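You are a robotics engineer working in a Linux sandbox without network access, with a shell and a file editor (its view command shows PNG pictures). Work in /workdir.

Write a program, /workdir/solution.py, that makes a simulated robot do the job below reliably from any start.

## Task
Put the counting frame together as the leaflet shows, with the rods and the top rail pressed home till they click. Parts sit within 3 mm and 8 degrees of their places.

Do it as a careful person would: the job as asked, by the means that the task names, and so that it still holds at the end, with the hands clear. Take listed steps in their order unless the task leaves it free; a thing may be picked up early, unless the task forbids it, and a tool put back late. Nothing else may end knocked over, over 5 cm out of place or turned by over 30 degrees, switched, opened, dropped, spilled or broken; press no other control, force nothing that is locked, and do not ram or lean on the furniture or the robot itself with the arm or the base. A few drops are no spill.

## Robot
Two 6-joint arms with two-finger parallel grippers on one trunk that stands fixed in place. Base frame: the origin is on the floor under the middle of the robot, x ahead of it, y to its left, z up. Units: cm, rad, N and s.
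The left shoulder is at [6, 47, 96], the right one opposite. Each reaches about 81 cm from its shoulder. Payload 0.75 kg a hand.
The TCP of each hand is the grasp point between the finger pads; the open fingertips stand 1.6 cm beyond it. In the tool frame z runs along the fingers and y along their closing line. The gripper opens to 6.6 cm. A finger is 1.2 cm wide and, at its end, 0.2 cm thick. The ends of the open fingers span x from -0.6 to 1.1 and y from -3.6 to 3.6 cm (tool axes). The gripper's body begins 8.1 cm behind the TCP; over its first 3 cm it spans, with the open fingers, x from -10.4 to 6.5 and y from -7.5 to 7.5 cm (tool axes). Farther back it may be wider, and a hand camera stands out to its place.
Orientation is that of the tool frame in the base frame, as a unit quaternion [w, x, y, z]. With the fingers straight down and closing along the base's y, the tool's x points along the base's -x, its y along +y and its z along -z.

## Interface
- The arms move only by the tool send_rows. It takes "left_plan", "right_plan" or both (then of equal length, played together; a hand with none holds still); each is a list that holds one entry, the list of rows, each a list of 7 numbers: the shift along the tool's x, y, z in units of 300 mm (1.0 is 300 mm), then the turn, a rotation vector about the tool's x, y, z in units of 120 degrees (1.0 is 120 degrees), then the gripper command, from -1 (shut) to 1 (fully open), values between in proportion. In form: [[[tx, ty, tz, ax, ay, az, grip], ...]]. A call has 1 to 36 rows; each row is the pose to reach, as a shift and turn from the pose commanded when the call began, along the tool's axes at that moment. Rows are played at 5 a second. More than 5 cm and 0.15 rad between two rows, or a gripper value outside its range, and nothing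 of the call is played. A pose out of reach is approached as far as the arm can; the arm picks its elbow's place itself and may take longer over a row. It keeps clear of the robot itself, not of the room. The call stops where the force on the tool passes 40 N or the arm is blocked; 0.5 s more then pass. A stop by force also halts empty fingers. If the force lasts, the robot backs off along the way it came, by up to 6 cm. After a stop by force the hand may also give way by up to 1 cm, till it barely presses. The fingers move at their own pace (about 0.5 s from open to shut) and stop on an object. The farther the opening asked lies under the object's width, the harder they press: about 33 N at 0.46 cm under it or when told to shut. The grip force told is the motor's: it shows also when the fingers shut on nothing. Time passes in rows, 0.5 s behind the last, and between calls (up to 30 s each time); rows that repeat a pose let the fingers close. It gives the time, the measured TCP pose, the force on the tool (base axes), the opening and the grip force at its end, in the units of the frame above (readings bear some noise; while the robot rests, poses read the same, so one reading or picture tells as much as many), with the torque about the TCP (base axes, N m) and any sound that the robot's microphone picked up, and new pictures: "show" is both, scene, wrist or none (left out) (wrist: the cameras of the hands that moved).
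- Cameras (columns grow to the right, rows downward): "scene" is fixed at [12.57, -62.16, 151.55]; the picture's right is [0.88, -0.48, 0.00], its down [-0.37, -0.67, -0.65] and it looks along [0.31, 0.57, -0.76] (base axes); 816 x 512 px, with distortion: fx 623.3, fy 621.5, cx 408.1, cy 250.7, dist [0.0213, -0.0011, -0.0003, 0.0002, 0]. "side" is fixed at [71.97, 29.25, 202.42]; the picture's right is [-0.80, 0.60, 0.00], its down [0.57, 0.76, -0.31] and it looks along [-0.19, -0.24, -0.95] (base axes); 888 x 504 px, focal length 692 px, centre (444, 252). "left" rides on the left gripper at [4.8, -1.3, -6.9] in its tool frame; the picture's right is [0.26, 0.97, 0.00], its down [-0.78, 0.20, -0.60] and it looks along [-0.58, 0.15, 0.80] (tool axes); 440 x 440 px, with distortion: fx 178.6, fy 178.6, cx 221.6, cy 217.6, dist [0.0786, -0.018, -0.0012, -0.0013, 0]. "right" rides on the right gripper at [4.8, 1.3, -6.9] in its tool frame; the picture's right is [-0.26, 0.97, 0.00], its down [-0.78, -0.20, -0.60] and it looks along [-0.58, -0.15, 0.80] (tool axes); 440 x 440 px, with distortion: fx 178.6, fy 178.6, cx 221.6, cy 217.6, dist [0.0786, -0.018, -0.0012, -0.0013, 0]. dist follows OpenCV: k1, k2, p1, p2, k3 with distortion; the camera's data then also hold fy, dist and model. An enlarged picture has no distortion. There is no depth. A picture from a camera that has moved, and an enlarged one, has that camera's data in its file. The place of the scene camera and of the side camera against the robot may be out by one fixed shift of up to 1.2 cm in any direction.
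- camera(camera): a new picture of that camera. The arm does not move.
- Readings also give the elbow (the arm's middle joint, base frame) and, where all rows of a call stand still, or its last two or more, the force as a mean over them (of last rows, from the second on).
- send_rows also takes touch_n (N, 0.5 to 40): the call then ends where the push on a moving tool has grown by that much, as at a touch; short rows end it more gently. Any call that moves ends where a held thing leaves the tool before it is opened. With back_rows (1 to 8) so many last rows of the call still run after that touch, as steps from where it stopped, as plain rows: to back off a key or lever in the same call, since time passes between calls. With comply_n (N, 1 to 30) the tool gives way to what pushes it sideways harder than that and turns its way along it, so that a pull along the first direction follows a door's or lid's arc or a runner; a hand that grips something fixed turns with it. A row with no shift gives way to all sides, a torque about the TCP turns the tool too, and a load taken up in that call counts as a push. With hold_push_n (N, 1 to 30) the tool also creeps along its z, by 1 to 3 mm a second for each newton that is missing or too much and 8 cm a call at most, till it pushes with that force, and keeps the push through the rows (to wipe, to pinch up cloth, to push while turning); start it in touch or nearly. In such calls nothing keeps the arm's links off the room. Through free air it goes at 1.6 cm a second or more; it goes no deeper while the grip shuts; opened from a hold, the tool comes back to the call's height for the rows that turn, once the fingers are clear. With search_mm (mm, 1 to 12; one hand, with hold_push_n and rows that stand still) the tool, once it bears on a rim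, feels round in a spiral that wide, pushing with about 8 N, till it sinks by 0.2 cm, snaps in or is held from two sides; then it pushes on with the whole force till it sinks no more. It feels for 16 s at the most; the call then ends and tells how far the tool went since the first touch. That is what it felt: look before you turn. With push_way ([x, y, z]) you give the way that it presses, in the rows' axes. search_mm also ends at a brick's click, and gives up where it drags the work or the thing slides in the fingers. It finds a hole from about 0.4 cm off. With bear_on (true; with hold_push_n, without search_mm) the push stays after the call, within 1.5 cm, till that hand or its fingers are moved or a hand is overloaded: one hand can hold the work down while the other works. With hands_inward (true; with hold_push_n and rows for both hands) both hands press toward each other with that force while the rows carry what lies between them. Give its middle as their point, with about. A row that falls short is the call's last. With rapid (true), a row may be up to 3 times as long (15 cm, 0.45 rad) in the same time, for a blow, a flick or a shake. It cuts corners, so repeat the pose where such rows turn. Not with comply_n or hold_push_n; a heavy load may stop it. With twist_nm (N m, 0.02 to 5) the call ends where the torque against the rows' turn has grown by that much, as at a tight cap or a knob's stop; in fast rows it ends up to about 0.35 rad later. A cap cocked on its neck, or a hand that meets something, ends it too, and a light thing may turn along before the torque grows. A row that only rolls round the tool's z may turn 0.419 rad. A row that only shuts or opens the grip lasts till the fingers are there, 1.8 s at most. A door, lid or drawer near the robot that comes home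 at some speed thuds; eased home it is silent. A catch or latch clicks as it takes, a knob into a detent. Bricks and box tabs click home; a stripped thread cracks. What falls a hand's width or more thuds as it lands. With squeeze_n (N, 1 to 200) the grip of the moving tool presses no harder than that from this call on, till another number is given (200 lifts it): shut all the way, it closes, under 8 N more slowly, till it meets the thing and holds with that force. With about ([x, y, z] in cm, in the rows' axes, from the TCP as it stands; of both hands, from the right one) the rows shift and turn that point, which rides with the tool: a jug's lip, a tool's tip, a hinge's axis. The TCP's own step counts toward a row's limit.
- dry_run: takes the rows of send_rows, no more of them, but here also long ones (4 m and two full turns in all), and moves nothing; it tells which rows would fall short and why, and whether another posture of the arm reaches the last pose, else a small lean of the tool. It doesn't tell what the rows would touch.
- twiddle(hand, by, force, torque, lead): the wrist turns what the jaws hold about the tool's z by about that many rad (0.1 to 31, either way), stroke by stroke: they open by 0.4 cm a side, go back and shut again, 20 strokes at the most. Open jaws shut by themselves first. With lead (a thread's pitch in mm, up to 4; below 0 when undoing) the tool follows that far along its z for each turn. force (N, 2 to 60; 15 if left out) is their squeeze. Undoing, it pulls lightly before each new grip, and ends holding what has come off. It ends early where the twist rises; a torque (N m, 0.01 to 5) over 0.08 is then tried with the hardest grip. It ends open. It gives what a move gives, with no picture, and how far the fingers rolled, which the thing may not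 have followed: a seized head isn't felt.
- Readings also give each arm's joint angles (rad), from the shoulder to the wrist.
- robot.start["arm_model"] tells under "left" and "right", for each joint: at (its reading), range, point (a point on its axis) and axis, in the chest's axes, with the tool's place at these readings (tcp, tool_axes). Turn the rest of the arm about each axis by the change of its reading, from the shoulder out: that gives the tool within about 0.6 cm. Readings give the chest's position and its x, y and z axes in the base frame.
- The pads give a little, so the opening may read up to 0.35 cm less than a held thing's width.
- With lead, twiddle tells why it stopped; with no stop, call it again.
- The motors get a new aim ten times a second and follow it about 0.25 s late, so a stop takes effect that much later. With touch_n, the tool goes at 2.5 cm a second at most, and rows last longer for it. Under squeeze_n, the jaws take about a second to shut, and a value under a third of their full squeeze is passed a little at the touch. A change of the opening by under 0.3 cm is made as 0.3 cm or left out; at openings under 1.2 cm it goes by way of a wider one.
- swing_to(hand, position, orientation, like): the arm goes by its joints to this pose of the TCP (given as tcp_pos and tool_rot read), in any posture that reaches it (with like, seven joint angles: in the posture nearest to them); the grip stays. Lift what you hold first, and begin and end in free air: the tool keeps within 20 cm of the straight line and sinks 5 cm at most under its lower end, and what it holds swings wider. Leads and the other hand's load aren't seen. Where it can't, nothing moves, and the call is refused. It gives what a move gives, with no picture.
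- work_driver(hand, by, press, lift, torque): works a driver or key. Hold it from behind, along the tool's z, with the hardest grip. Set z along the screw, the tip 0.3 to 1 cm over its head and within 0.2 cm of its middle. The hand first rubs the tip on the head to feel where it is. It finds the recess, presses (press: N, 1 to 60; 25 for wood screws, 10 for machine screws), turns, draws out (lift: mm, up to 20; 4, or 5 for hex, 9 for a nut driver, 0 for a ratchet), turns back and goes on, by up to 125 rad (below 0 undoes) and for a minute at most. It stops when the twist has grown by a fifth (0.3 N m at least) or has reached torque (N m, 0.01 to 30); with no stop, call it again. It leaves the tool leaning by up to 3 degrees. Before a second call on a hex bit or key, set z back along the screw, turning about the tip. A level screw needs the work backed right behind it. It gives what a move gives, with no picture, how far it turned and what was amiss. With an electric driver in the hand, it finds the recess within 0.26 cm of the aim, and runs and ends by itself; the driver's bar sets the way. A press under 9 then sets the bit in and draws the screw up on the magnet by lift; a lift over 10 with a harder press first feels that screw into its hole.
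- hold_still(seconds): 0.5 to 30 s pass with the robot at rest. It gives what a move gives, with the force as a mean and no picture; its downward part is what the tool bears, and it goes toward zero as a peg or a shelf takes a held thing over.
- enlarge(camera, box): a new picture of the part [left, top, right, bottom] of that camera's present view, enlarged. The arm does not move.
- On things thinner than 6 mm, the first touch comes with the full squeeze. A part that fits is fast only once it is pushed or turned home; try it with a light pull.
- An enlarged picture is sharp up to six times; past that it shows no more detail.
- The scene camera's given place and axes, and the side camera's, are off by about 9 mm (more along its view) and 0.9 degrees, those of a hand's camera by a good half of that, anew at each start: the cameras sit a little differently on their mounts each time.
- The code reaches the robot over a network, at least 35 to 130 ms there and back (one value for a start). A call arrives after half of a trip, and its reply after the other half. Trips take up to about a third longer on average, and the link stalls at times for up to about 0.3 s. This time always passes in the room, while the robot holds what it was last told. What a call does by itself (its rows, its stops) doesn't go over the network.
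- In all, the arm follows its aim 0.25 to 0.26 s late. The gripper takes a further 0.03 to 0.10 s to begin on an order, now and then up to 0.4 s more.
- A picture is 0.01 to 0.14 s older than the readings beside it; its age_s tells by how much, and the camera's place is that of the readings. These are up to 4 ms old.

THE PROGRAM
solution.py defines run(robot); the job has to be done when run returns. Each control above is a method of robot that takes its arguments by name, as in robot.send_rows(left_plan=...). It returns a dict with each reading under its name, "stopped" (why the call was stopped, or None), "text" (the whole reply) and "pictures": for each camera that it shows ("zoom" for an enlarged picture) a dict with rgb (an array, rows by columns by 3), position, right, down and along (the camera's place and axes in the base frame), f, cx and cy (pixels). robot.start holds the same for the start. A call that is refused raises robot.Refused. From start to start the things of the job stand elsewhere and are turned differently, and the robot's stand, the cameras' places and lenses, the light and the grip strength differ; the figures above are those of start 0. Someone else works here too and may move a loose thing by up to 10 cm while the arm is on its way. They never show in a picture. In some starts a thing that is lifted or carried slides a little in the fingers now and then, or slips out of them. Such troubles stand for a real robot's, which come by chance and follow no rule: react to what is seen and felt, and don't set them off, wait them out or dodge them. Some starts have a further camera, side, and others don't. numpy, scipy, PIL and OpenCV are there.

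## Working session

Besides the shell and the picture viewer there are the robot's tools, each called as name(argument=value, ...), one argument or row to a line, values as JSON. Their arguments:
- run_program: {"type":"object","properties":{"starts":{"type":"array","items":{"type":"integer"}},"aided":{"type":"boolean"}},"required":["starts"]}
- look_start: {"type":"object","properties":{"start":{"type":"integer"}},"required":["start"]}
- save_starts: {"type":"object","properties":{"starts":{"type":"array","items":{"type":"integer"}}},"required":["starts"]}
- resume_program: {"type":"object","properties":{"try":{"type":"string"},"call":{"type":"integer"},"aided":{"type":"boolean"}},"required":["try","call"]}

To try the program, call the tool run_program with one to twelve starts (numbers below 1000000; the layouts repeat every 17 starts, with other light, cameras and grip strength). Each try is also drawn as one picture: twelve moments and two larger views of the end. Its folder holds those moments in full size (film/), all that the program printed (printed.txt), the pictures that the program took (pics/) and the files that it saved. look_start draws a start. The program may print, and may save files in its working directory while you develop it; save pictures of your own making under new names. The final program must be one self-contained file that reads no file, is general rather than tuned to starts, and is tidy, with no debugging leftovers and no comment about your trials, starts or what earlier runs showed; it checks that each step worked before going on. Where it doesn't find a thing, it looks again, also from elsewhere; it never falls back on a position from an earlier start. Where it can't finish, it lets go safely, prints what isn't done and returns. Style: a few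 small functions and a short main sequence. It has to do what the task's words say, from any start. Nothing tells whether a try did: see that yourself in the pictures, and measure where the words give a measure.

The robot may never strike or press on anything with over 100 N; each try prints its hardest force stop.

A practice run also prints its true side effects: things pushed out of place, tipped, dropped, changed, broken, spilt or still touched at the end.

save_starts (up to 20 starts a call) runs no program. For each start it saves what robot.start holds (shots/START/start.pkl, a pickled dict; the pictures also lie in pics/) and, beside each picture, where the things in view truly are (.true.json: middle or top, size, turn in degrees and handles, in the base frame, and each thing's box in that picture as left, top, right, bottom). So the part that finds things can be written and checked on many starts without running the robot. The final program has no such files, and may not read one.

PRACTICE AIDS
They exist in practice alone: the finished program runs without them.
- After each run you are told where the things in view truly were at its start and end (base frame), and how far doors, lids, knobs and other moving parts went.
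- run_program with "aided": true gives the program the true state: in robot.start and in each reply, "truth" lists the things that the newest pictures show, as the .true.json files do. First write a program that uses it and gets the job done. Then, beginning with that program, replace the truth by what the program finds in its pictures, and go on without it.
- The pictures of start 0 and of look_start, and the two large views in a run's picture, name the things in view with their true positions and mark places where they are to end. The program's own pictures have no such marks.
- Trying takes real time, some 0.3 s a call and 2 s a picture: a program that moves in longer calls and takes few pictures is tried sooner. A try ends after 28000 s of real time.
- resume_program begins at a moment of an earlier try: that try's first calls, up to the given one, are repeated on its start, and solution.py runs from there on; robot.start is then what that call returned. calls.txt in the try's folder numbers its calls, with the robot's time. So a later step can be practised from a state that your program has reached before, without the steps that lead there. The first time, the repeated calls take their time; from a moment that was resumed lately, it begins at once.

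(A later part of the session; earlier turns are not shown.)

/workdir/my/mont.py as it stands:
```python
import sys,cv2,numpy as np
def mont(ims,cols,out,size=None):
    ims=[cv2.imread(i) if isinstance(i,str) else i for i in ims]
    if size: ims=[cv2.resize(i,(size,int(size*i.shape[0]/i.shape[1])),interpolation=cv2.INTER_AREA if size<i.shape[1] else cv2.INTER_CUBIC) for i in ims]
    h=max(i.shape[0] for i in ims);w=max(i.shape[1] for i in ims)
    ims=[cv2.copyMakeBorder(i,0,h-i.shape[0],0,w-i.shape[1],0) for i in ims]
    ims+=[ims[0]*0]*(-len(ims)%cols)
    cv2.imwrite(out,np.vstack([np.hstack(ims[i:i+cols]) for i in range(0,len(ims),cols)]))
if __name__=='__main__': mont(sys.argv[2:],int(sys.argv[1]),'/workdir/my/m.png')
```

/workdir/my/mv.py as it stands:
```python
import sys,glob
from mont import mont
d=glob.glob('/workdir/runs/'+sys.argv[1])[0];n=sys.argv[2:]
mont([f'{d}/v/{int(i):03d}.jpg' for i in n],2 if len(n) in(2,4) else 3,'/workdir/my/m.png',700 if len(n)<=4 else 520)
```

run_program(
  starts=[0,1,5,6,7,8,9,10],
  aided=true,
)

```text
start 0: the program ran to its end; ended at 469 s after 275 calls; force stops 0; side effects: none; picture: runs/019_start0/film.png
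truly, at the start (base frame, cm): counting frame stand middle [57.3, -9.2, 81.6], turned -93.0 degrees; yellow counting bead middle [44.4, 18.6, 73.9], turned -119.0 degrees; yellow counting bead middle [45.3, -37.6, 73.9], turned 52.0 degrees; yellow counting bead middle [67.2, 17.1, 73.9], turned -35.0 degrees; yellow counting bead middle [48.3, 10.8, 73.9], turned 10.0 degrees; red counting bead middle [37.8, 17.2, 73.9], turned -117.0 degrees; yellow counting bead middle [37.3, -36.8, 73.9], turned 148.0 degrees; yellow counting bead middle [50.9, 20.0, 73.9], turned 98.0 degrees; yellow counting bead middle [35.1, 1.2, 73.9], turned -91.0 degrees; green counting bead middle [47.7, -19.9, 73.9], turned -71.0 degrees; red counting bead middle [46.4, -30.2, 73.9], turned 177.0 degrees; yellow counting bead middle [34.2, -10.0, 73.9], turned 30.0 degrees; yellow counting bead middle [41.2, 7.5, 73.9], turned 64.0 degrees; yellow counting bead middle [56.1, -24.1, 73.9], turned 21.0 degrees; yellow counting bead middle [39.2, -25.3, 73.9], turned 156.0 degrees; red counting bead middle [58.4, 11.2, 73.9], turned 111.0 degrees
truly, at the end (base frame, cm): counting frame stand middle [57.2, -9.2, 81.6], turned -92.0 degrees; yellow counting bead middle [44.4, 18.6, 73.9], turned -119.0 degrees; yellow counting bead middle [45.3, -37.6, 73.9], turned 52.0 degrees; yellow counting bead middle [67.2, 17.1, 73.9], turned -35.0 degrees; yellow counting bead middle [48.3, 10.8, 73.9], turned 10.0 degrees; red counting bead middle [37.8, 17.2, 73.9], turned -117.0 degrees; yellow counting bead middle [37.3, -36.8, 73.9], turned 148.0 degrees; yellow counting bead middle [50.9, 20.0, 73.9], turned 98.0 degrees; yellow counting bead middle [35.1, 1.2, 73.9], turned -91.0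 degrees; green counting bead middle [47.7, -19.9, 73.9], turned -71.0 degrees; red counting bead middle [46.4, -30.2, 73.9], turned 177.0 degrees; yellow counting bead middle [34.2, -10.0, 73.9], turned 30.0 degrees; yellow counting bead middle [41.2, 7.5, 73.9], turned 64.0 degrees; yellow counting bead middle [56.1, -24.1, 73.9], turned 21.0 degrees; yellow counting bead middle [39.2, -25.3, 73.9], turned 156.0 degrees; red counting bead middle [58.4, 11.2, 73.9], turned 111.0 degrees
Trying again: the rod isn't in its place
Trying again: the rod isn't in its place
Trying again: no loose rod can be found
Trying again: no loose rod can be found
Not done: rod, rod, yellow bead, yellow bead, yellow bead, yellow bead, yellow bead, yellow bead, yellow bead, yellow bead, yellow bead, yellow bead, green bead, yellow bead, beam, red bead, red bead, red bead, rail

start 1: the program ran to its end; ended at 1116 s after 736 calls; force stops 0; side effects: none; picture: runs/019_start1/film.png
truly, at the start (base frame, cm): counting frame stand middle [49.4, -5.9, 81.6], turned -86.0 degrees; yellow counting bead middle [37.1, 25.4, 73.9], turned 15.0 degrees; yellow counting bead middle [33.0, -25.3, 73.9], turned 111.0 degrees; yellow counting bead middle [64.3, 19.4, 73.9], turned 50.0 degrees; yellow counting bead middle [29.6, 10.2, 73.9], turned -60.0 degrees; red counting bead middle [39.7, 16.7, 73.9], turned -24.0 degrees; yellow counting bead middle [32.6, -18.4, 73.9], turned -11.0 degrees; yellow counting bead middle [29.5, 19.8, 73.9], turned 155.0 degrees; yellow counting bead middle [38.6, 10.2, 73.9], turned -6.0 degrees; green counting bead middle [37.3, -31.6, 73.9], turned 174.0 degrees; red counting bead middle [29.3, -32.2, 73.9], turned 132.0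 degrees; yellow counting bead middle [50.4, 27.1, 73.9], turned -31.0 degrees; yellow counting bead middle [57.6, 19.4, 73.9], turned -169.0 degrees; yellow counting bead middle [50.1, -36.8, 73.9], turned 9.0 degrees; yellow counting bead middle [43.4, -20.7, 73.9], turned 15.0 degrees; red counting bead middle [51.1, 11.6, 73.9], turned 0.0 degrees
truly, at the end (base frame, cm): counting frame stand middle [49.4, -5.9, 81.6], turned -86.0 degrees; yellow counting bead middle [49.5, -5.9, 80.1], turned -29.0 degrees; yellow counting bead middle [49.0, -1.7, 76.3], turned 126.0 degrees; yellow counting bead middle [49.7, -10.0, 82.0], turned 37.0 degrees; yellow counting bead middle [49.4, -5.8, 78.2], turned -99.0 degrees; red counting bead middle [49.1, -1.7, 86.7], turned -82.0 degrees; yellow counting bead middle [49.4, -5.9, 76.3], turned -18.0 degrees; yellow counting bead middle [49.1, -1.7, 80.1], turned 169.0 degrees; yellow counting bead middle [49.7, -10.0, 78.2], turned 8.0 degrees; green counting bead middle [49.4, -5.9, 82.0], turned -130.0 degrees; red counting bead middle [49.8, -10.1, 86.7], turned 115.0 degrees; yellow counting bead middle [49.7, -10.0, 80.1], turned -73.0 degrees; yellow counting bead middle [49.1, -1.7, 82.0], turned 169.0 degrees; yellow counting bead middle [49.8, -10.1, 76.3], turned 157.0 degrees; yellow counting bead middle [49.0, -1.7, 78.2], turned 75.0 degrees; red counting bead middle [49.4, -5.9, 86.7], turned -37.0 degrees
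Trying again: no rail is in reach
Trying again: no rail is in reach
Trying again: no rail is in reach
Trying again: no rail is in reach
Not done: rail

start 5: the program ran to its end; ended at 1244 s after 756 calls; force stops 0; side effects: none; picture: runs/019_start5/film.png
truly, at the start (base frame, cm): counting frame stand middle [57.6, -6.2, 81.6], turned -77.0 degrees; yellow counting bead middle [46.3, 3.0, 73.9], turned -1.0 degrees; yellow counting bead middle [52.7, -33.7, 73.9], turned -43.0 degrees; yellow counting bead middle [59.7, 11.2, 73.9], turned 85.0 degrees; yellow counting bead middle [56.1, 18.7, 73.9], turned -68.0 degrees; red counting bead middle [49.2, 25.2, 73.9], turned 18.0 degrees; yellow counting bead middle [43.4, -23.9, 73.9], turned -28.0 degrees; yellow counting bead middle [40.3, 25.8, 73.9], turned 124.0 degrees; yellow counting bead middle [47.3, 9.1, 73.9], turned 74.0 degrees; green counting bead middle [49.6, -23.7, 73.9], turned 76.0 degrees; red counting bead middle [36.9, -31.9, 73.9], turned -134.0 degrees; yellow counting bead middle [63.8, 23.0, 73.9], turned 155.0 degrees; yellow counting bead middle [37.7, 8.9, 73.9], turned -5.0 degrees; yellow counting bead middle [44.1, -31.7, 73.9], turned 66.0 degrees; yellow counting bead middle [36.7, -20.4, 73.9], turned -71.0 degrees; red counting bead middle [40.6, 14.7, 73.9], turned 103.0 degrees
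truly, at the end (base frame, cm): counting frame stand middle [57.8, -6.2, 81.6], turned -78.0 degrees; yellow counting bead middle [58.6, -10.4, 78.2], turned 13.0 degrees; yellow counting bead middle [57.0, -2.1, 78.2], turned 34.0 degrees; yellow counting bead middle [58.7, -10.4, 82.0], turned 171.0 degrees; yellow counting bead middle [58.6, -10.4, 80.1], turned 0.0 degrees; red counting bead middle [58.6, -10.3, 86.7], turned -33.0 degrees; yellow counting bead middle [58.6, -10.4, 76.3], turned 42.0 degrees; yellow counting bead middle [56.9, -2.1, 80.1], turned 114.0 degrees; yellow counting bead middle [57.8, -6.3, 80.1], turned 25.0 degrees; green counting bead middle [57.8, -6.2, 82.0], turned 35.0 degrees; red counting bead middle [57.8, -6.2, 86.7], turned -110.0 degrees; yellow counting bead middle [57.0, -2.1, 82.0], turned 89.0 degrees; yellow counting bead middle [57.8, -6.2, 78.2], turned -39.0 degrees; yellow counting bead middle [57.8, -6.2, 76.3], turned 155.0 degrees; yellow counting bead middle [56.9, -2.1, 76.3], turned -80.0 degrees; red counting bead middle [56.9, -2.1, 86.7], turned 98.0 degrees

start 6: the program ran to its end; ended at 1117 s after 704 calls; force stops 0; side effects: none; picture: runs/019_start6/film.png
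truly, at the start (base frame, cm): counting frame stand middle [54.4, -0.1, 81.6], turned -83.0 degrees; yellow counting bead middle [41.7, 27.9, 73.9], turned 74.0 degrees; yellow counting bead middle [49.2, -21.1, 73.9], turned 65.0 degrees; yellow counting bead middle [51.8, 30.5, 73.9], turned 116.0 degrees; yellow counting bead middle [39.9, 19.6, 73.9], turned -134.0 degrees; red counting bead middle [69.9, 24.2, 73.9], turned -17.0 degrees; yellow counting bead middle [49.9, -30.4, 73.9], turned -98.0 degrees; yellow counting bead middle [33.1, 30.4, 73.9], turned 140.0 degrees; yellow counting bead middle [37.7, 12.8, 73.9], turned -40.0 degrees; green counting bead middle [31.7, -23.7, 73.9], turned 119.0 degrees; red counting bead middle [41.8, -31.0, 73.9], turned -137.0 degrees; yellow counting bead middle [58.4, 29.5, 73.9], turned 101.0 degrees; yellow counting bead middle [32.1, 22.2, 73.9], turned -120.0 degrees; yellow counting bead middle [40.5, -18.5, 73.9], turned 160.0 degrees; yellow counting bead middle [34.6, -17.0, 73.9], turned 100.0 degrees; red counting bead middle [52.2, 15.4, 73.9], turned 77.0 degrees
truly, at the end (base frame, cm): counting frame stand middle [54.2, -0.1, 81.6], turned -81.0 degrees; yellow counting bead middle [53.6, 4.0, 78.2], turned 61.0 degrees; yellow counting bead middle [54.9, -4.2, 82.0], turned 144.0 degrees; yellow counting bead middle [54.2, -0.1, 80.1], turned 61.0 degrees; yellow counting bead middle [54.2, -0.1, 78.2], turned -175.0 degrees; red counting bead middle [54.9, -4.2, 86.7], turned -47.0 degrees; yellow counting bead middle [54.9, -4.2, 80.1], turned 32.0 degrees; yellow counting bead middle [53.6, 4.0, 76.3], turned 132.0 degrees; yellow counting bead middle [53.6, 4.1, 80.1], turned -36.0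 degrees; green counting bead middle [54.3, -0.2, 82.0], turned 98.0 degrees; red counting bead middle [54.3, -0.1, 86.7], turned -44.0 degrees; yellow counting bead middle [53.6, 4.0, 82.0], turned 35.0 degrees; yellow counting bead middle [54.2, -0.1, 76.3], turned -96.0 degrees; yellow counting bead middle [54.9, -4.2, 78.2], turned -171.0 degrees; yellow counting bead middle [54.8, -4.3, 76.3], turned 163.0 degrees; red counting bead middle [53.7, 4.0, 86.7], turned 25.0 degrees

start 7: the program ran to its end; ended at 1188 s after 729 calls; force stops 0; side effects: none; picture: runs/019_start7/film.png
truly, at the start (base frame, cm): counting frame stand middle [53.5, -4.9, 81.6], turned -92.0 degrees; yellow counting bead middle [34.2, -2.8, 73.9], turned 26.0 degrees; yellow counting bead middle [40.6, -34.4, 73.9], turned -163.0 degrees; yellow counting bead middle [53.3, 10.6, 73.9], turned -13.0 degrees; yellow counting bead middle [41.2, 17.1, 73.9], turned -5.0 degrees; red counting bead middle [66.6, 12.3, 73.9], turned 84.0 degrees; yellow counting bead middle [47.7, -30.3, 73.9], turned 75.0 degrees; yellow counting bead middle [35.0, 23.2, 73.9], turned 117.0 degrees; yellow counting bead middle [40.0, 10.6, 73.9], turned 85.0 degrees; green counting bead middle [38.7, -41.2, 73.9], turned 115.0 degrees; red counting bead middle [53.9, -41.2, 73.9], turned -97.0 degrees; yellow counting bead middle [41.2, 4.7, 73.9], turned -58.0 degrees; yellow counting bead middle [33.2, 10.5, 73.9], turned 129.0 degrees; yellow counting bead middle [47.4, -23.9, 73.9], turned -2.0 degrees; yellow counting bead middle [31.6, -35.4, 73.9], turned 38.0 degrees; red counting bead middle [58.9, 18.9, 73.9], turned 160.0 degrees
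truly, at the end (base frame, cm): counting frame stand middle [53.5, -4.9, 81.6], turned -92.0 degrees; yellow counting bead middle [53.5, -4.9, 78.2], turned -15.0 degrees; yellow counting bead middle [53.5, -4.8, 76.3], turned -118.0 degrees; yellow counting bead middle [53.3, -9.1, 82.0], turned -35.0 degrees; yellow counting bead middle [53.7, -0.7, 82.0], turned -13.0 degrees; red counting bead middle [53.3, -9.2, 86.7], turned 42.0 degrees; yellow counting bead middle [53.3, -9.1, 76.3], turned 92.0 degrees; yellow counting bead middle [53.3, -9.1, 80.1], turned 38.0 degrees; yellow counting bead middle [53.5, -4.9, 80.1], turned 86.0 degrees; green counting bead middle [53.5, -4.9, 82.0], turned -159.0 degrees; red counting bead middle [53.6, -0.8, 86.7], turned 25.0 degrees; yellow counting bead middle [53.3, -9.1, 78.2], turned -44.0 degrees; yellow counting bead middle [53.6, -0.7, 80.1], turned 134.0 degrees; yellow counting bead middle [53.6, -0.6, 78.2], turned 3.0 degrees; yellow counting bead middle [53.6, -0.7, 76.3], turned 12.0 degrees; red counting bead middle [53.5, -4.9, 86.7], turned 89.0 degrees

start 8: the program ran to its end; ended at 1242 s after 784 calls; force stops 0; side effects: none; picture: runs/019_start8/film.png
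truly, at the start (base frame, cm): counting frame stand middle [45.1, -3.0, 81.6], turned -91.0 degrees; yellow counting bead middle [47.0, 13.1, 73.9], turned -12.0 degrees; yellow counting bead middle [31.4, -13.4, 73.9], turned 69.0 degrees; yellow counting bead middle [37.5, 18.1, 73.9], turned -174.0 degrees; yellow counting bead middle [56.5, 24.0, 73.9], turned 78.0 degrees; red counting bead middle [36.9, 25.3, 73.9], turned -153.0 degrees; yellow counting bead middle [38.1, -26.9, 73.9], turned 56.0 degrees; yellow counting bead middle [23.0, 10.4, 73.9], turned -11.0 degrees; yellow counting bead middle [30.2, 18.1, 73.9], turned 124.0 degrees; green counting bead middle [29.1, -26.8, 73.9], turned -1.0 degrees; red counting bead middle [22.7, -17.4, 73.9], turned 140.0 degrees; yellow counting bead middle [29.2, 8.7, 73.9], turned 170.0 degrees; yellow counting bead middle [23.6, 19.3, 73.9], turned -74.0 degrees; yellow counting bead middle [44.5, -36.3, 73.9], turned -83.0 degrees; yellow counting bead middle [23.4, -27.8, 73.9], turned 10.0 degrees; red counting bead middle [25.2, 26.4, 73.9], turned -94.0 degrees
truly, at the end (base frame, cm): counting frame stand middle [45.0, -3.0, 81.6], turned -91.0 degrees; yellow counting bead middle [45.2, 1.2, 82.0], turned -63.0 degrees; yellow counting bead middle [45.0, -7.2, 76.3], turned 58.0 degrees; yellow counting bead middle [45.0, -7.3, 80.1], turned -165.0 degrees; yellow counting bead middle [45.0, -7.2, 82.0], turned 60.0 degrees; red counting bead middle [45.0, -7.2, 86.7], turned -163.0 degrees; yellow counting bead middle [45.2, 1.2, 76.3], turned 93.0 degrees; yellow counting bead middle [45.1, 1.2, 78.2], turned -104.0 degrees; yellow counting bead middle [45.0, -3.0, 80.1], turned 134.0 degrees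; green counting bead middle [45.0, -3.0, 82.0], turned -8.0 degrees; red counting bead middle [45.1, 1.3, 86.7], turned 80.0 degrees; yellow counting bead middle [45.0, -3.0, 78.2], turned 136.0 degrees; yellow counting bead middle [45.1, 1.2, 80.1], turned -25.0 degrees; yellow counting bead middle [45.0, -3.0, 76.3], turned 21.0 degrees; yellow counting bead middle [45.0, -7.2, 78.2], turned -80.0 degrees; red counting bead middle [45.0, -3.0, 86.7], turned -29.0 degrees
Trying again: the bead isn't where it was
Trying again: no rail is in reach
Trying again: no rail is in reach
Trying again: no rail is in reach
Trying again: no rail is in reach
Not done: rail

start 9: the program ran to its end; ended at 1101 s after 717 calls; force stops 0; side effects: none; picture: runs/019_start9/film.png
truly, at the start (base frame, cm): counting frame stand middle [46.8, -9.1, 81.6], turned -93.0 degrees; yellow counting bead middle [43.0, 5.4, 73.9], turned -31.0 degrees; yellow counting bead middle [27.8, -34.6, 73.9], turned 89.0 degrees; yellow counting bead middle [31.4, 20.1, 73.9], turned 115.0 degrees; yellow counting bead middle [59.4, 13.5, 73.9], turned -54.0 degrees; red counting bead middle [39.5, 18.9, 73.9], turned -25.0 degrees; yellow counting bead middle [43.1, -28.5, 73.9], turned 49.0 degrees; yellow counting bead middle [28.2, 13.0, 73.9], turned -168.0 degrees; yellow counting bead middle [48.8, 18.8, 73.9], turned -165.0 degrees; green counting bead middle [35.0, -38.4, 73.9], turned -125.0 degrees; red counting bead middle [45.2, -37.7, 73.9], turned 171.0 degrees; yellow counting bead middle [35.2, 8.0, 73.9], turned 36.0 degrees; yellow counting bead middle [34.9, -2.8, 73.9], turned -136.0 degrees; yellow counting bead middle [27.7, -24.1, 73.9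], turned -155.0 degrees; yellow counting bead middle [27.5, -42.2, 73.9], turned -171.0 degrees; red counting bead middle [51.4, 7.4, 73.9], turned 70.0 degrees
truly, at the end (base frame, cm): counting frame stand middle [46.8, -9.1, 81.6], turned -93.0 degrees; yellow counting bead middle [46.9, -5.0, 82.0], turned -35.0 degrees; yellow counting bead middle [46.8, -9.1, 76.3], turned 50.0 degrees; yellow counting bead middle [46.8, -9.1, 80.1], turned 123.0 degrees; yellow counting bead middle [46.6, -13.3, 82.0], turned -22.0 degrees; red counting bead middle [46.7, -9.2, 86.7], turned -66.0 degrees; yellow counting bead middle [46.9, -4.9, 78.2], turned 99.0 degrees; yellow counting bead middle [46.9, -4.9, 80.1], turned 156.0 degrees; yellow counting bead middle [46.6, -13.3, 80.1], turned 173.0 degrees; green counting bead middle [46.7, -9.1, 82.0], turned -61.0 degrees; red counting bead middle [47.0, -4.9, 86.7], turned -125.0 degrees; yellow counting bead middle [46.6, -13.3, 78.2], turned 47.0 degrees; yellow counting bead middle [46.8, -9.2, 78.2], turned -113.0 degrees; yellow counting bead middle [46.5, -13.3, 76.3], turned -180.0 degrees; yellow counting bead middle [46.9, -4.9, 76.3], turned -19.0 degrees; red counting bead middle [46.6, -13.3, 86.7], turned 46.0 degrees
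Trying again: the bead isn't where it was

start 10: the program ran to its end; ended at 1207 s after 774 calls; force stops 0; side effects: none; picture: runs/019_start10/film.png
truly, at the start (base frame, cm): counting frame stand middle [48.5, -15.8, 81.6], turned -92.0 degrees; yellow counting bead middle [50.3, 14.3, 73.9], turned -46.0 degrees; yellow counting bead middle [29.9, -29.9, 73.9], turned 133.0 degrees; yellow counting bead middle [49.9, -1.8, 73.9], turned 11.0 degrees; yellow counting bead middle [42.5, 15.4, 73.9], turned -131.0 degrees; red counting bead middle [56.4, 9.7, 73.9], turned 174.0 degrees; yellow counting bead middle [39.9, -39.2, 73.9], turned 38.0 degrees; yellow counting bead middle [35.7, 8.0, 73.9], turned -158.0 degrees; yellow counting bead middle [28.2, -2.3, 73.9], turned 178.0 degrees; green counting bead middle [50.4, -46.2, 73.9], turned -16.0 degrees; red counting bead middle [39.6, -32.7, 73.9], turned -4.0 degrees; yellow counting bead middle [49.0, 7.9, 73.9], turned 104.0 degrees; yellow counting bead middle [35.8, 0.0, 73.9], turned 107.0 degrees; yellow counting bead middle [42.9, -47.1, 73.9], turned -97.0 degrees; yellow counting bead middle [31.5, -45.7, 73.9], turned 59.0 degrees; red counting bead middle [43.0, 0.9, 73.9], turned -12.0 degrees
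truly, at the end (base frame, cm): counting frame stand middle [48.6, -15.7, 81.6], turned -92.0 degrees; yellow counting bead middle [48.7, -11.5, 82.0], turned -76.0 degrees; yellow counting bead middle [48.5, -15.7, 76.3], turned 103.0 degrees; yellow counting bead middle [48.4, -19.9, 82.0], turned -36.0 degrees; yellow counting bead middle [48.4, -20.0, 80.1], turned -127.0 degrees; red counting bead middle [48.4, -19.9, 86.7], turned -165.0 degrees; yellow counting bead middle [48.4, -20.0, 76.3], turned 150.0 degrees; yellow counting bead middle [48.5, -19.9, 78.2], turned -150.0 degrees; yellow counting bead middle [48.7, -11.5, 78.2], turned 131.0 degrees; green counting bead middle [48.5, -15.8, 82.0], turned 98.0 degrees; red counting bead middle [48.7, -11.5, 86.7], turned 45.0 degrees; yellow counting bead middle [48.5, -15.7, 80.1], turned 120.0 degrees; yellow counting bead middle [48.5, -15.8, 78.2], turned 72.0 degrees; yellow counting bead middle [48.7, -11.5, 80.1], turned 39.0 degrees; yellow counting bead middle [48.7, -11.5, 76.3], turned 180.0 degrees; red counting bead middle [48.6, -15.7, 86.7], turned -1.0 degrees
Trying again: the bead isn't where it was
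```

```bash
cd /workdir; for s in 0 1 5 6 7 8 9 10; do echo == $s; grep -hE "MISSED|BLOCKED|STOP|REFUSED" runs/019_start$s/log.txt | head -5;  grep -h "INSPECT rod" runs/019_start$s/log.txt | awk '{printf "%s ",$4}'; echo; grep -h "INSPECT bead" runs/019_start$s/log.txt | awk '{printf "%s ",$4}'; echo; grep -hE "INSPECT (beam|rail)|held rail|PLAN (rail|beam)" runs/019_start$s/log.txt | head -12; grep -B1 "snap" runs/019_start$s/log.txt | grep -v snap| grep -v '^--' | awk '{printf "%s %s; ",$2,$3}'; echo; done
```

```text
== 0
[88] BLOCKED (0, 0)
[107] MISSED the rod isn't in its place
[164] BLOCKED (0, 0)
[172] BLOCKED (-0.17, 0)
[182] BLOCKED (0.17, 0)
0.86 0.87 0.24 0.19 0.24 0.25 0.2 0.25 0.14 0.14 0.16 0.09 0.16 0.15 0.12 0.16 0.15 

press 4; 
== 1
[87] BLOCKED (0, 0)
[627] MISSED no rail is in reach
[663] MISSED no rail is in reach
[699] MISSED no rail is in reach
[735] MISSED no rail is in reach
0.7 0.68 0.86 0.87 0.85 0.82 
0.79 0.76 0.73 0.81 0.79 0.73 0.77 0.79 0.79 0.76 0.78 0.8 0.81 0.76 0.78 
[512] PLAN beam None 0.69
[541] INSPECT beam 0.75 [-0.01  0.01  0.08 -0.    0.    0.  ] v157
[627] PLAN rail None -0.23
[659] INSPECT rail 0.42 [ 0.01 -0.   -0.21 -0.   -0.04 -0.  ] v186
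[661] INSPECT rail 0.35 [ 0.01  0.    0.03  0.   -0.05  0.  ] v188
[663] INSPECT rail 0.32 [-0.   -0.    0.39 -0.    0.02 -0.  ] v190
[663] PLAN rail None -0.21
[695] INSPECT rail 0.42 [ 0.01 -0.   -0.22 -0.   -0.04  0.  ] v192
[697] INSPECT rail 0.37 [ 0.   -0.    0.11 -0.   -0.04  0.  ] v194
[699] INSPECT rail 0.29 [-0.   -0.    0.37  0.    0.   -0.  ] v196
[699] PLAN rail None -0.24
[731] INSPECT rail 0.42 [ 0.01  0.   -0.29  0.   -0.03  0.  ] v198
come_down [-0.06; press 12; press 8; 
== 5
0.84 0.84 0.87 0.87 0.88 0.86 
0.77 0.81 0.84 0.79 0.79 0.76 0.72 0.81 0.82 0.77 0.78 0.81 0.73 0.78 0.79 
[550] PLAN beam None -0.61
[597] INSPECT beam 0.74 [-0.01  0.01  0.03  0.   -0.    0.  ] v162
[706] PLAN rail None 0.73
[716] held rail 0.89 [ 0.16 -0.01 -0.21  0.   -0.   -0.  ] 2.52 v195
[720] held rail 0.86 [ 0.   -0.02 -0.    0.01  0.    0.  ] 2.52 v196
[726] held rail 0.86 [-0. -0. -0. -0.  0. -0.] 2.52 v198
[739] INSPECT rail 0.85 [-0.01  0.02  0.11  0.   -0.   -0.  ] v201
[755] INSPECT rail 0.8 [-0.01  0.01 -0.01  0.   -0.    0.  ] v204
press 12; press 16; press 4; press 12; 
== 6
[535] BLOCKED (0, 0)
[669] BLOCKED (0, 0)
0.86 0.84 0.81 0.84 0.88 0.87 
0.75 0.77 0.76 0.73 0.76 0.81 0.78 0.78 0.8 0.75 0.79 0.8 0.74 0.8 0.79 
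[514] PLAN beam None 0.63
[554] INSPECT beam 0.75 [ 0.02  0.01  0.06  0.   -0.    0.  ] v157
[647] PLAN rail None 0.96
[657] held rail 0.87 [ 0.05 -0.03 -0.18  0.01 -0.    0.  ] 2.51 v187
[661] held rail 0.91 [-0.  0. -0. -0.  0. -0.] 2.51 v188
[666] held rail 0.92 [ 0. -0. -0. -0.  0. -0.] 2.51 v190
[672] held rail 0.92 [-0.01  0.   -0.01 -0.    0.01 -0.  ] 2.51 v192
[675] held rail 0.91 [ 0. -0.  0. -0.  0.  0.] 2.51 v194
[686] INSPECT rail 0.88 [ 0.03  0.03  0.09 -0.    0.   -0.  ] v197
[703] INSPECT rail 0.87 [ 0.01  0.02 -0.04  0.    0.    0.  ] v200
press 12; press 4; press 4; press 4; 
== 7
[128] BLOCKED (0, 0)
0.73 0.78 0.88 0.86 0.86 0.81 
0.81 0.78 0.73 0.79 0.78 0.76 0.76 0.77 0.81 0.72 0.78 0.77 0.78 0.74 0.75 
[546] PLAN beam None 0.74
[576] INSPECT beam 0.68 [ 0.    0.02  0.04  0.   -0.   -0.  ] v163
[683] PLAN rail None 0.94
[694] held rail 0.84 [ 0.09  0.02 -0.   -0.01 -0.   -0.  ] 2.52 v196
[698] held rail 0.9 [-0.  0.  0. -0. -0.  0.] 2.52 v197
[702] held rail 0.9 [ 0.  0. -0. -0.  0.  0.] 2.52 v199
[711] INSPECT rail 0.9 [-0.01  0.    0.07 -0.   -0.   -0.  ] v202
[728] INSPECT rail 0.91 [ 0.01 -0.01 -0.03 -0.    0.   -0.  ] v205
press 4; press 12; press 16; press 16; 
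== 8
[125] BLOCKED (0, 0)
[216] MISSED the bead isn't where it was
[681] MISSED no rail is in reach
[715] MISSED no rail is in reach
[749] MISSED no rail is in reach
0.81 0.85 0.87 0.83 0.88 0.87 
0.8 0.77 0.09 0.15 0.17 0.1 0.72 0.8 0.76 0.77 0.8 0.81 0.82 0.81 0.76 0.76 0.79 0.78 0.78 
[549] PLAN beam None 0.22
[593] INSPECT beam 0.74 [-0.02  0.    0.07  0.    0.    0.  ] v170
[681] PLAN rail None -2.22
[713] INSPECT rail 0.43 [-0.   -0.    0.19 -0.    0.05  0.  ] v199
[715] INSPECT rail 0.4 [-0.    0.   -0.02  0.    0.02 -0.  ] v201
[715] PLAN rail None -2.22
[747] INSPECT rail 0.31 [ 0.    0.   -0.19 -0.    0.03  0.  ] v203
[749] INSPECT rail 0.37 [-0.    0.   -0.08  0.   -0.02 -0.  ] v205
[749] PLAN rail None -2.24
[781] INSPECT rail 0.41 [ 0.01  0.   -0.42 -0.   -0.01 -0.  ] v207
[783] INSPECT rail 0.37 [-0.01  0.   -0.03  0.    0.01  0.  ] v209
[783] PLAN rail None -2.22
press 4; press 4; press 8; 
== 9
[527] BLOCKED (0, 0)
[580] MISSED the bead isn't where it was
0.83 0.84 0.84 0.83 0.86 0.88 
0.8 0.75 0.78 0.76 0.8 0.76 0.76 0.76 0.72 0.8 0.77 0.78 0.75 0.24 0.18 0.77 0.78 
[506] PLAN beam None 0.74
[544] INSPECT beam 0.71 [-0.03  0.02  0.07 -0.   -0.   -0.  ] v160
[673] PLAN rail None 0.91
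[683] held rail 0.9 [-0.07 -0.03 -0.08  0.   -0.    0.01] 2.51 v196
[687] held rail 0.89 [-0. -0. -0.  0.  0. -0.] 2.51 v197
[692] held rail 0.85 [-0.  0.  0. -0.  0. -0.] 2.51 v199
[702] INSPECT rail 0.78 [-0.01 -0.    0.12  0.    0.    0.  ] v202
[716] INSPECT rail 0.79 [-0.01  0.01 -0.   -0.   -0.   -0.  ] v205
press 12; press 8; press 12; press 4; 
== 10
[394] MISSED the bead isn't where it was
[742] BLOCKED (0, 0)
0.77 0.77 0.86 0.88 0.85 0.88 
0.75 0.73 0.74 0.8 0.79 0.76 0.8 0.8 0.32 0.24 0.28 0.28 0.79 0.76 0.78 0.77 0.75 0.74 0.81 
[571] PLAN beam None 0.17
[617] INSPECT beam 0.74 [ 0.02  0.02  0.07 -0.    0.   -0.  ] v172
[719] PLAN rail None 0.92
[730] held rail 0.89 [-0.14  0.01 -0.1  -0.01  0.   -0.01] 2.5 v205
[734] held rail 0.88 [-0. -0. -0.  0.  0.  0.] 2.5 v206
[738] held rail 0.9 [-0.  0.  0.  0.  0.  0.] 2.5 v208
[745] held rail 0.9 [-0.    0.   -0.    0.01  0.    0.  ] 2.5 v210
[748] held rail 0.89 [ 0. -0.  0.  0.  0. -0.] 2.5 v212
[758] INSPECT rail 0.86 [ 0.01  0.    0.08 -0.    0.    0.  ] v215
[773] INSPECT rail 0.85 [ 0.    0.   -0.03 -0.    0.    0.  ] v218
press 12; press 4; press 8; press 12; 
```

```bash
cd /workdir; sed -n '/INSPECT rod 0.87/,/MISSED/p' runs/019_start0/log.txt | head -60; sed -n '/PLAN rod/,/INSPECT/p' runs/019_start0/log.txt | sed -n '/\[1[3-9][0-9]\]/p' | grep -v come_down | head -50
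```

```text
[69] INSPECT rod 0.87 [ 0.03  0.   -0.08  0.    0.    0.  ] v12
[69] PLAN rod None 0.99
[69]   with right 0.99 [ 56.03 -33.93  73.55] pitch 40 az 30 24
[73] sight holder 0.9 [ 0.04 -0.28  0.07] v13
[74] come_down [ 0.15 -0.05  0.06]
[75] sight rod 0.84 [0.02 0.09 0.05] v14
[76] at grasp [-0.07  0.03  0.02  0.   -0.   -0.  ]
[79] held rod 0.82 [-0.01  0.01 -0.02  0.    0.01 -0.  ] 0.65 v15
[79] carry 1.0
[83] held rod 0.85 [ 0.01 -0.02  0.14  0.    0.   -0.  ] 0.65 v16
[83] sight stand 0.9 [0.02 0.19 0.01] [-0.18 -0.04] v17
[84] come_down [-0.04 -0.02 -0.26]
[85] come_down [ 0.02 -0.07 -0.02]
[86] held rod 0.86 [ 0.04 -0.02  0.16 -0.    0.   -0.  ] 0.65 v18
[86] sight stand 0.9 [-0.09 -0.08 -0.  ] [-0.31  0.23] v19
[87] come_down [-0.05 -0.07  0.05]
[88] lowered 0.6 [ 0.06 -0.02  0.37 -0.   -0.01  0.  ] [3.1 2.1 7.8]
[88] BLOCKED (0, 0)
[90] held rod 0.86 [ 0.03 -0.01  0.08  0.    0.01 -0.  ] 0.65 v20
[90] sight stand 0.89 [ 0.   -0.01  0.03] [-0.28  0.2 ] v21
[91] come_down [-0.1   0.06 -0.06]
[92] held rod 0.84 [ 0.   -0.01  0.07 -0.    0.    0.  ] 0.65 v22
[92] sight stand 0.84 [-0.09  0.02 -0.06] [-0.    0.17] v23
[93] come_down [-0.08 -0.08  0.04]
[94] come_down [ 0.2   0.07 -0.02]
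[95] come_down [-0.21 -0.02 -0.1 ]
[96] come_down [-0.02  0.02 -0.02]
[97] lowered 0.6 [ 0.2   0.11  0.26  0.   -0.01  0.  ] [1.9 2.1 7. ]
[98] lowered 0.0 [ 0.52  0.17  0.85  0.   -0.02  0.  ] [ 1.4  1.3 10. ]
[103] sight stand 0.92 [ 0.17 -0.12 -0.01] [-0.56  0.16] v24
[103] INSPECT rod 0.24 [0.1  0.01 0.01 0.   0.   0.  ] v25
[105] sight stand 0.91 [ 0.02 -0.01  0.02] [-0.52  0.33] v26
[105] INSPECT rod 0.19 [ 0.01 -0.    0.    0.    0.    0.  ] v27
[107] sight stand 0.89 [-0.07 -0.03  0.08] [-0.64 -0.17] v28
[107] INSPECT rod 0.24 [-0.01 -0.01 -0.01  0.    0.    0.  ] v29
[107] MISSED the rod isn't in its place
[144] PLAN rod None 0.99
[144]   with right 0.99 [ 56.64 -30.33  73.73] pitch 40 az 6 24
[147] sight holder 0.94 [-0.19  0.05 -0.  ] v36
[149] sight rod 0.79 [-0.11  0.2   0.  ] v37
[150] at grasp [-0.12  0.19 -0.09 -0.   -0.   -0.  ]
[153] held rod 0.79 [ 0.03 -0.    0.19  0.01  0.   -0.01] 0.67 v38
[153] carry 1.0
[156] held rod 0.85 [-0.03 -0.01  0.09 -0.    0.01 -0.  ] 0.67 v39
[156] sight stand 0.86 [ 0.05  0.22 -0.08] [-0.3  -0.01] v40
[159] held rod 0.8 [ 0.06 -0.01  0.17 -0.01  0.06  0.01] 0.67 v41
[159] sight stand 0.86 [-0.1  -0.12 -0.01] [-0.31  0.17] v42
[164] lowered 0.6 [ 0.41  0.03  0.97 -0.   -0.02  0.01] [-1.3 -1.7 13. ]
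[164] BLOCKED (0, 0)
[166] held rod 0.71 [ 0.14 -0.03  0.32 -0.    0.1   0.  ] 0.67 v43
[166] sight stand 0.89 [0.06 0.04 0.16] [-0.29 -0.07] v44
[170] held rod 0.73 [ 0.02 -0.   -0.26 -0.01  0.01  0.02] 0.67 v45
[170] sight stand 0.81 [-0.09  0.01 -0.15] [-0.17  0.1 ] v46
[172] lowered 0.6 [ 0.41  0.07  1.08 -0.01 -0.01  0.02] [-1.9 -1.1 10.8]
[172] BLOCKED (-0.17, 0)
[174] held rod 0.76 [-0.09 -0.   -0.31  0.   -0.01 -0.  ] 0.67 v47
[174] sight stand 0.91 [0.02 0.02 0.09] [-0.3  -0.15] v48
[176] held rod 0.65 [-0.16 -0.04  0.2  -0.01  0.04  0.01] 0.67 v49
[176] sight stand 0.86 [-0.02 -0.04 -0.09] [-0.19  0.11] v50
[182] lowered 0.6 [ 0.07  0.12  0.33 -0.   -0.    0.  ] [-1.   1.1  5.8]
[182] BLOCKED (0.17, 0)
[184] held rod 0.87 [-0.1   0.    0.13  0.02 -0.06 -0.03] 0.65 v51
[184] sight stand 0.87 [0.01 0.   0.  ] [-0.11 -0.04] v52
[186] held rod 0.86 [ 0.01  0.    0.1   0.    0.   -0.  ] 0.65 v53
[186] sight stand 0.8 [-0.04  0.02 -0.03] [-0.06  0.1 ] v54
[189] lowered 0.6 [ 0.19  0.06  0.27 -0.   -0.01  0.  ] [0.  1.4 6.2]
[190] lowered 0.0 [ 0.41  0.11  0.88  0.   -0.02  0.  ] [-1.   0.7  9.1]
[195] sight stand 0.91 [ 0.15 -0.1   0.04] [-0.74  0.2 ] v55
[195] INSPECT rod 0.14 [ 0.01 -0.    0.19  0.    0.    0.  ] v56
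```

View /workdir/runs/019_start0/film.png

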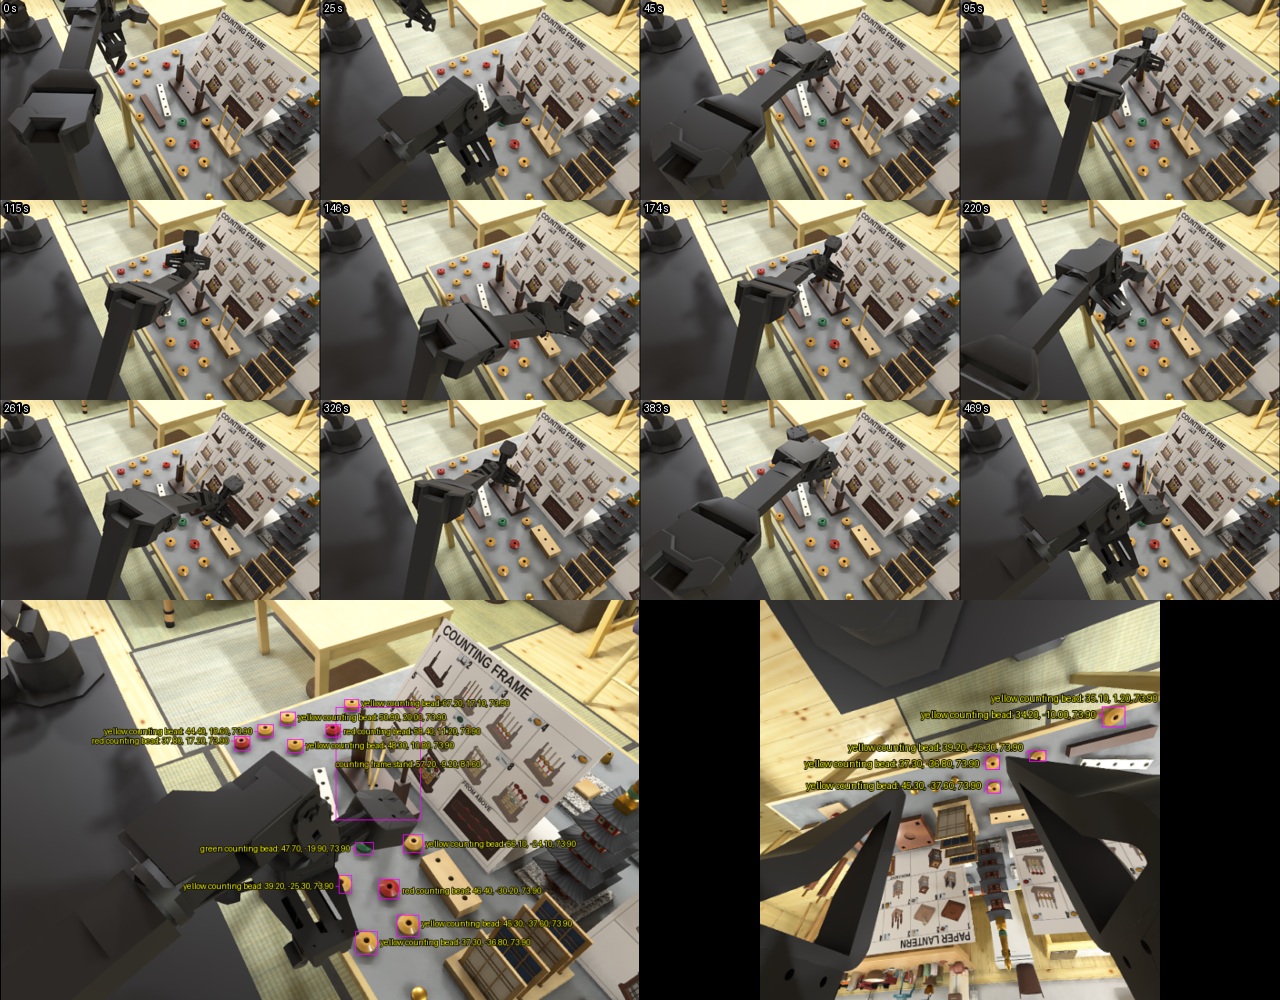

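```bash
cd /workdir/my; python mv.py 019_start0 18 22 25 41 43 56; grep -h "held rod" ../runs/019_start[5679]/log.txt | head -24; grep -hE "lowered" ../runs/019_start*/log.txt ../runs/018_start*/log.txt| grep -E "lowered 0.6 " | awk -F'[][]' '{print $4}' | awk '{printf "%s,%s,%s  ",$1,$2,$3}'
```

```text
[41] held rod 0.8 [-0.03  0.02 -0.11  0.    0.01 -0.  ] 0.63 v3
[44] held rod 0.86 [-0.02  0.    0.   -0.    0.    0.  ] 0.63 v4
[47] held rod 0.87 [-0.02 -0.   -0.   -0.    0.    0.  ] 0.63 v6
[81] held rod 0.85 [-0.   -0.01 -0.19 -0.01  0.01  0.01] 0.63 v15
[85] held rod 0.87 [-0.   -0.   -0.01  0.    0.   -0.  ] 0.63 v16
[89] held rod 0.87 [-0.02 -0.    0.01 -0.    0.    0.  ] 0.63 v18
[124] held rod 0.82 [ 0.1  -0.02 -0.03 -0.01  0.02  0.01] 0.66 v27
[128] held rod 0.82 [-0.01  0.    0.01 -0.    0.    0.  ] 0.66 v28
[131] held rod 0.8 [ 0.02  0.    0.03  0.    0.   -0.  ] 0.66 v30
[42] held rod 0.82 [ 0.3  -0.1  -0.42 -0.01 -0.04  0.01] 0.36 v3
[45] held rod 0.88 [ 0.06  0.   -0.08 -0.01  0.05  0.01] 0.36 v4
[49] held rod 0.86 [ 0.02  0.01 -0.01  0.   -0.    0.  ] 0.36 v6
[84] held rod 0.84 [ 0.01  0.   -0.16 -0.01  0.01  0.01] 0.67 v15
[87] held rod 0.87 [-0.04 -0.01  0.01 -0.    0.01  0.  ] 0.65 v16
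[90] held rod 0.82 [-0.05 -0.01  0.01  0.    0.01  0.  ] 0.65 v18
[120] held rod 0.8 [-0.09  0.01 -0.15 -0.    0.01  0.  ] 0.65 v27
[124] held rod 0.77 [-0.07  0.01 -0.    0.    0.01 -0.  ] 0.65 v28
[127] held rod 0.78 [-0.18 -0.06  0.05 -0.01  0.02  0.01] 0.65 v30
[41] held rod 0.81 [ 0.28 -0.01  0.13 -0.01 -0.02  0.01] 0.66 v3
[45] held rod 0.84 [-0.1   0.   -0.16  0.01  0.02 -0.01] 0.64 v4
[48] held rod 0.84 [-0. -0.  0. -0. -0.  0.] 0.64 v6
[81] held rod 0.77 [ 0.02  0.03 -0.12  0.   -0.01  0.  ] 0.64 v15
[85] held rod 0.78 [-0.01 -0.01  0.02 -0.    0.01  0.  ] 0.62 v16
[88] held rod 0.83 [-0.06 -0.01  0.02 -0.    0.01  0.  ] 0.62 v18
0.1,-0.03,0.11  0.06,-0.02,0.37  0.2,0.11,0.26  0.41,0.03,0.97  0.41,0.07,1.08  0.07,0.12,0.33  0.19,0.06,0.27  -0.06,0.02,-0.08  0.4,0.07,0.72  0.14,-0.07,0.01  -0.05,-0.09,-0.09  0.11,-0.,-0.04  0.03,0.03,0.04  0.06,0.05,-0.04  -0.05,0.01,0.05  -0.05,-0.05,-0.01  0.04,-0.02,0.06  -0.03,0.09,0.06  -0.13,-0.06,-0.27  0.1,-0.02,0.  -0.01,-0.04,0.04  -0.33,-0.13,-0.41  0.42,0.2,0.87  0.07,0.01,-0.12  -0.01,-0.05,-0.07  -0.11,0.09,0.08  0.35,0.25,0.81  0.02,0.02,-0.07  -0.05,0.04,-0.12  -0.03,0.04,-0.07  -0.03,0.02,0.  0.07,-0.05,0.19  0.,0.08,0.03  0.04,-0.04,0.18  -0.04,-0.02,-0.11  0.06,-0.09,-0.09  -0.01,0.03,-0.09  -0.04,-0.03,0.05  -0.22,-0.1,-0.25  -0.32,-0.18,-0.49  -0.04,0.03,-0.1  0.25,0.19,0.47  0.07,0.11,-0.02  -0.05,0.05,0.01  
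```

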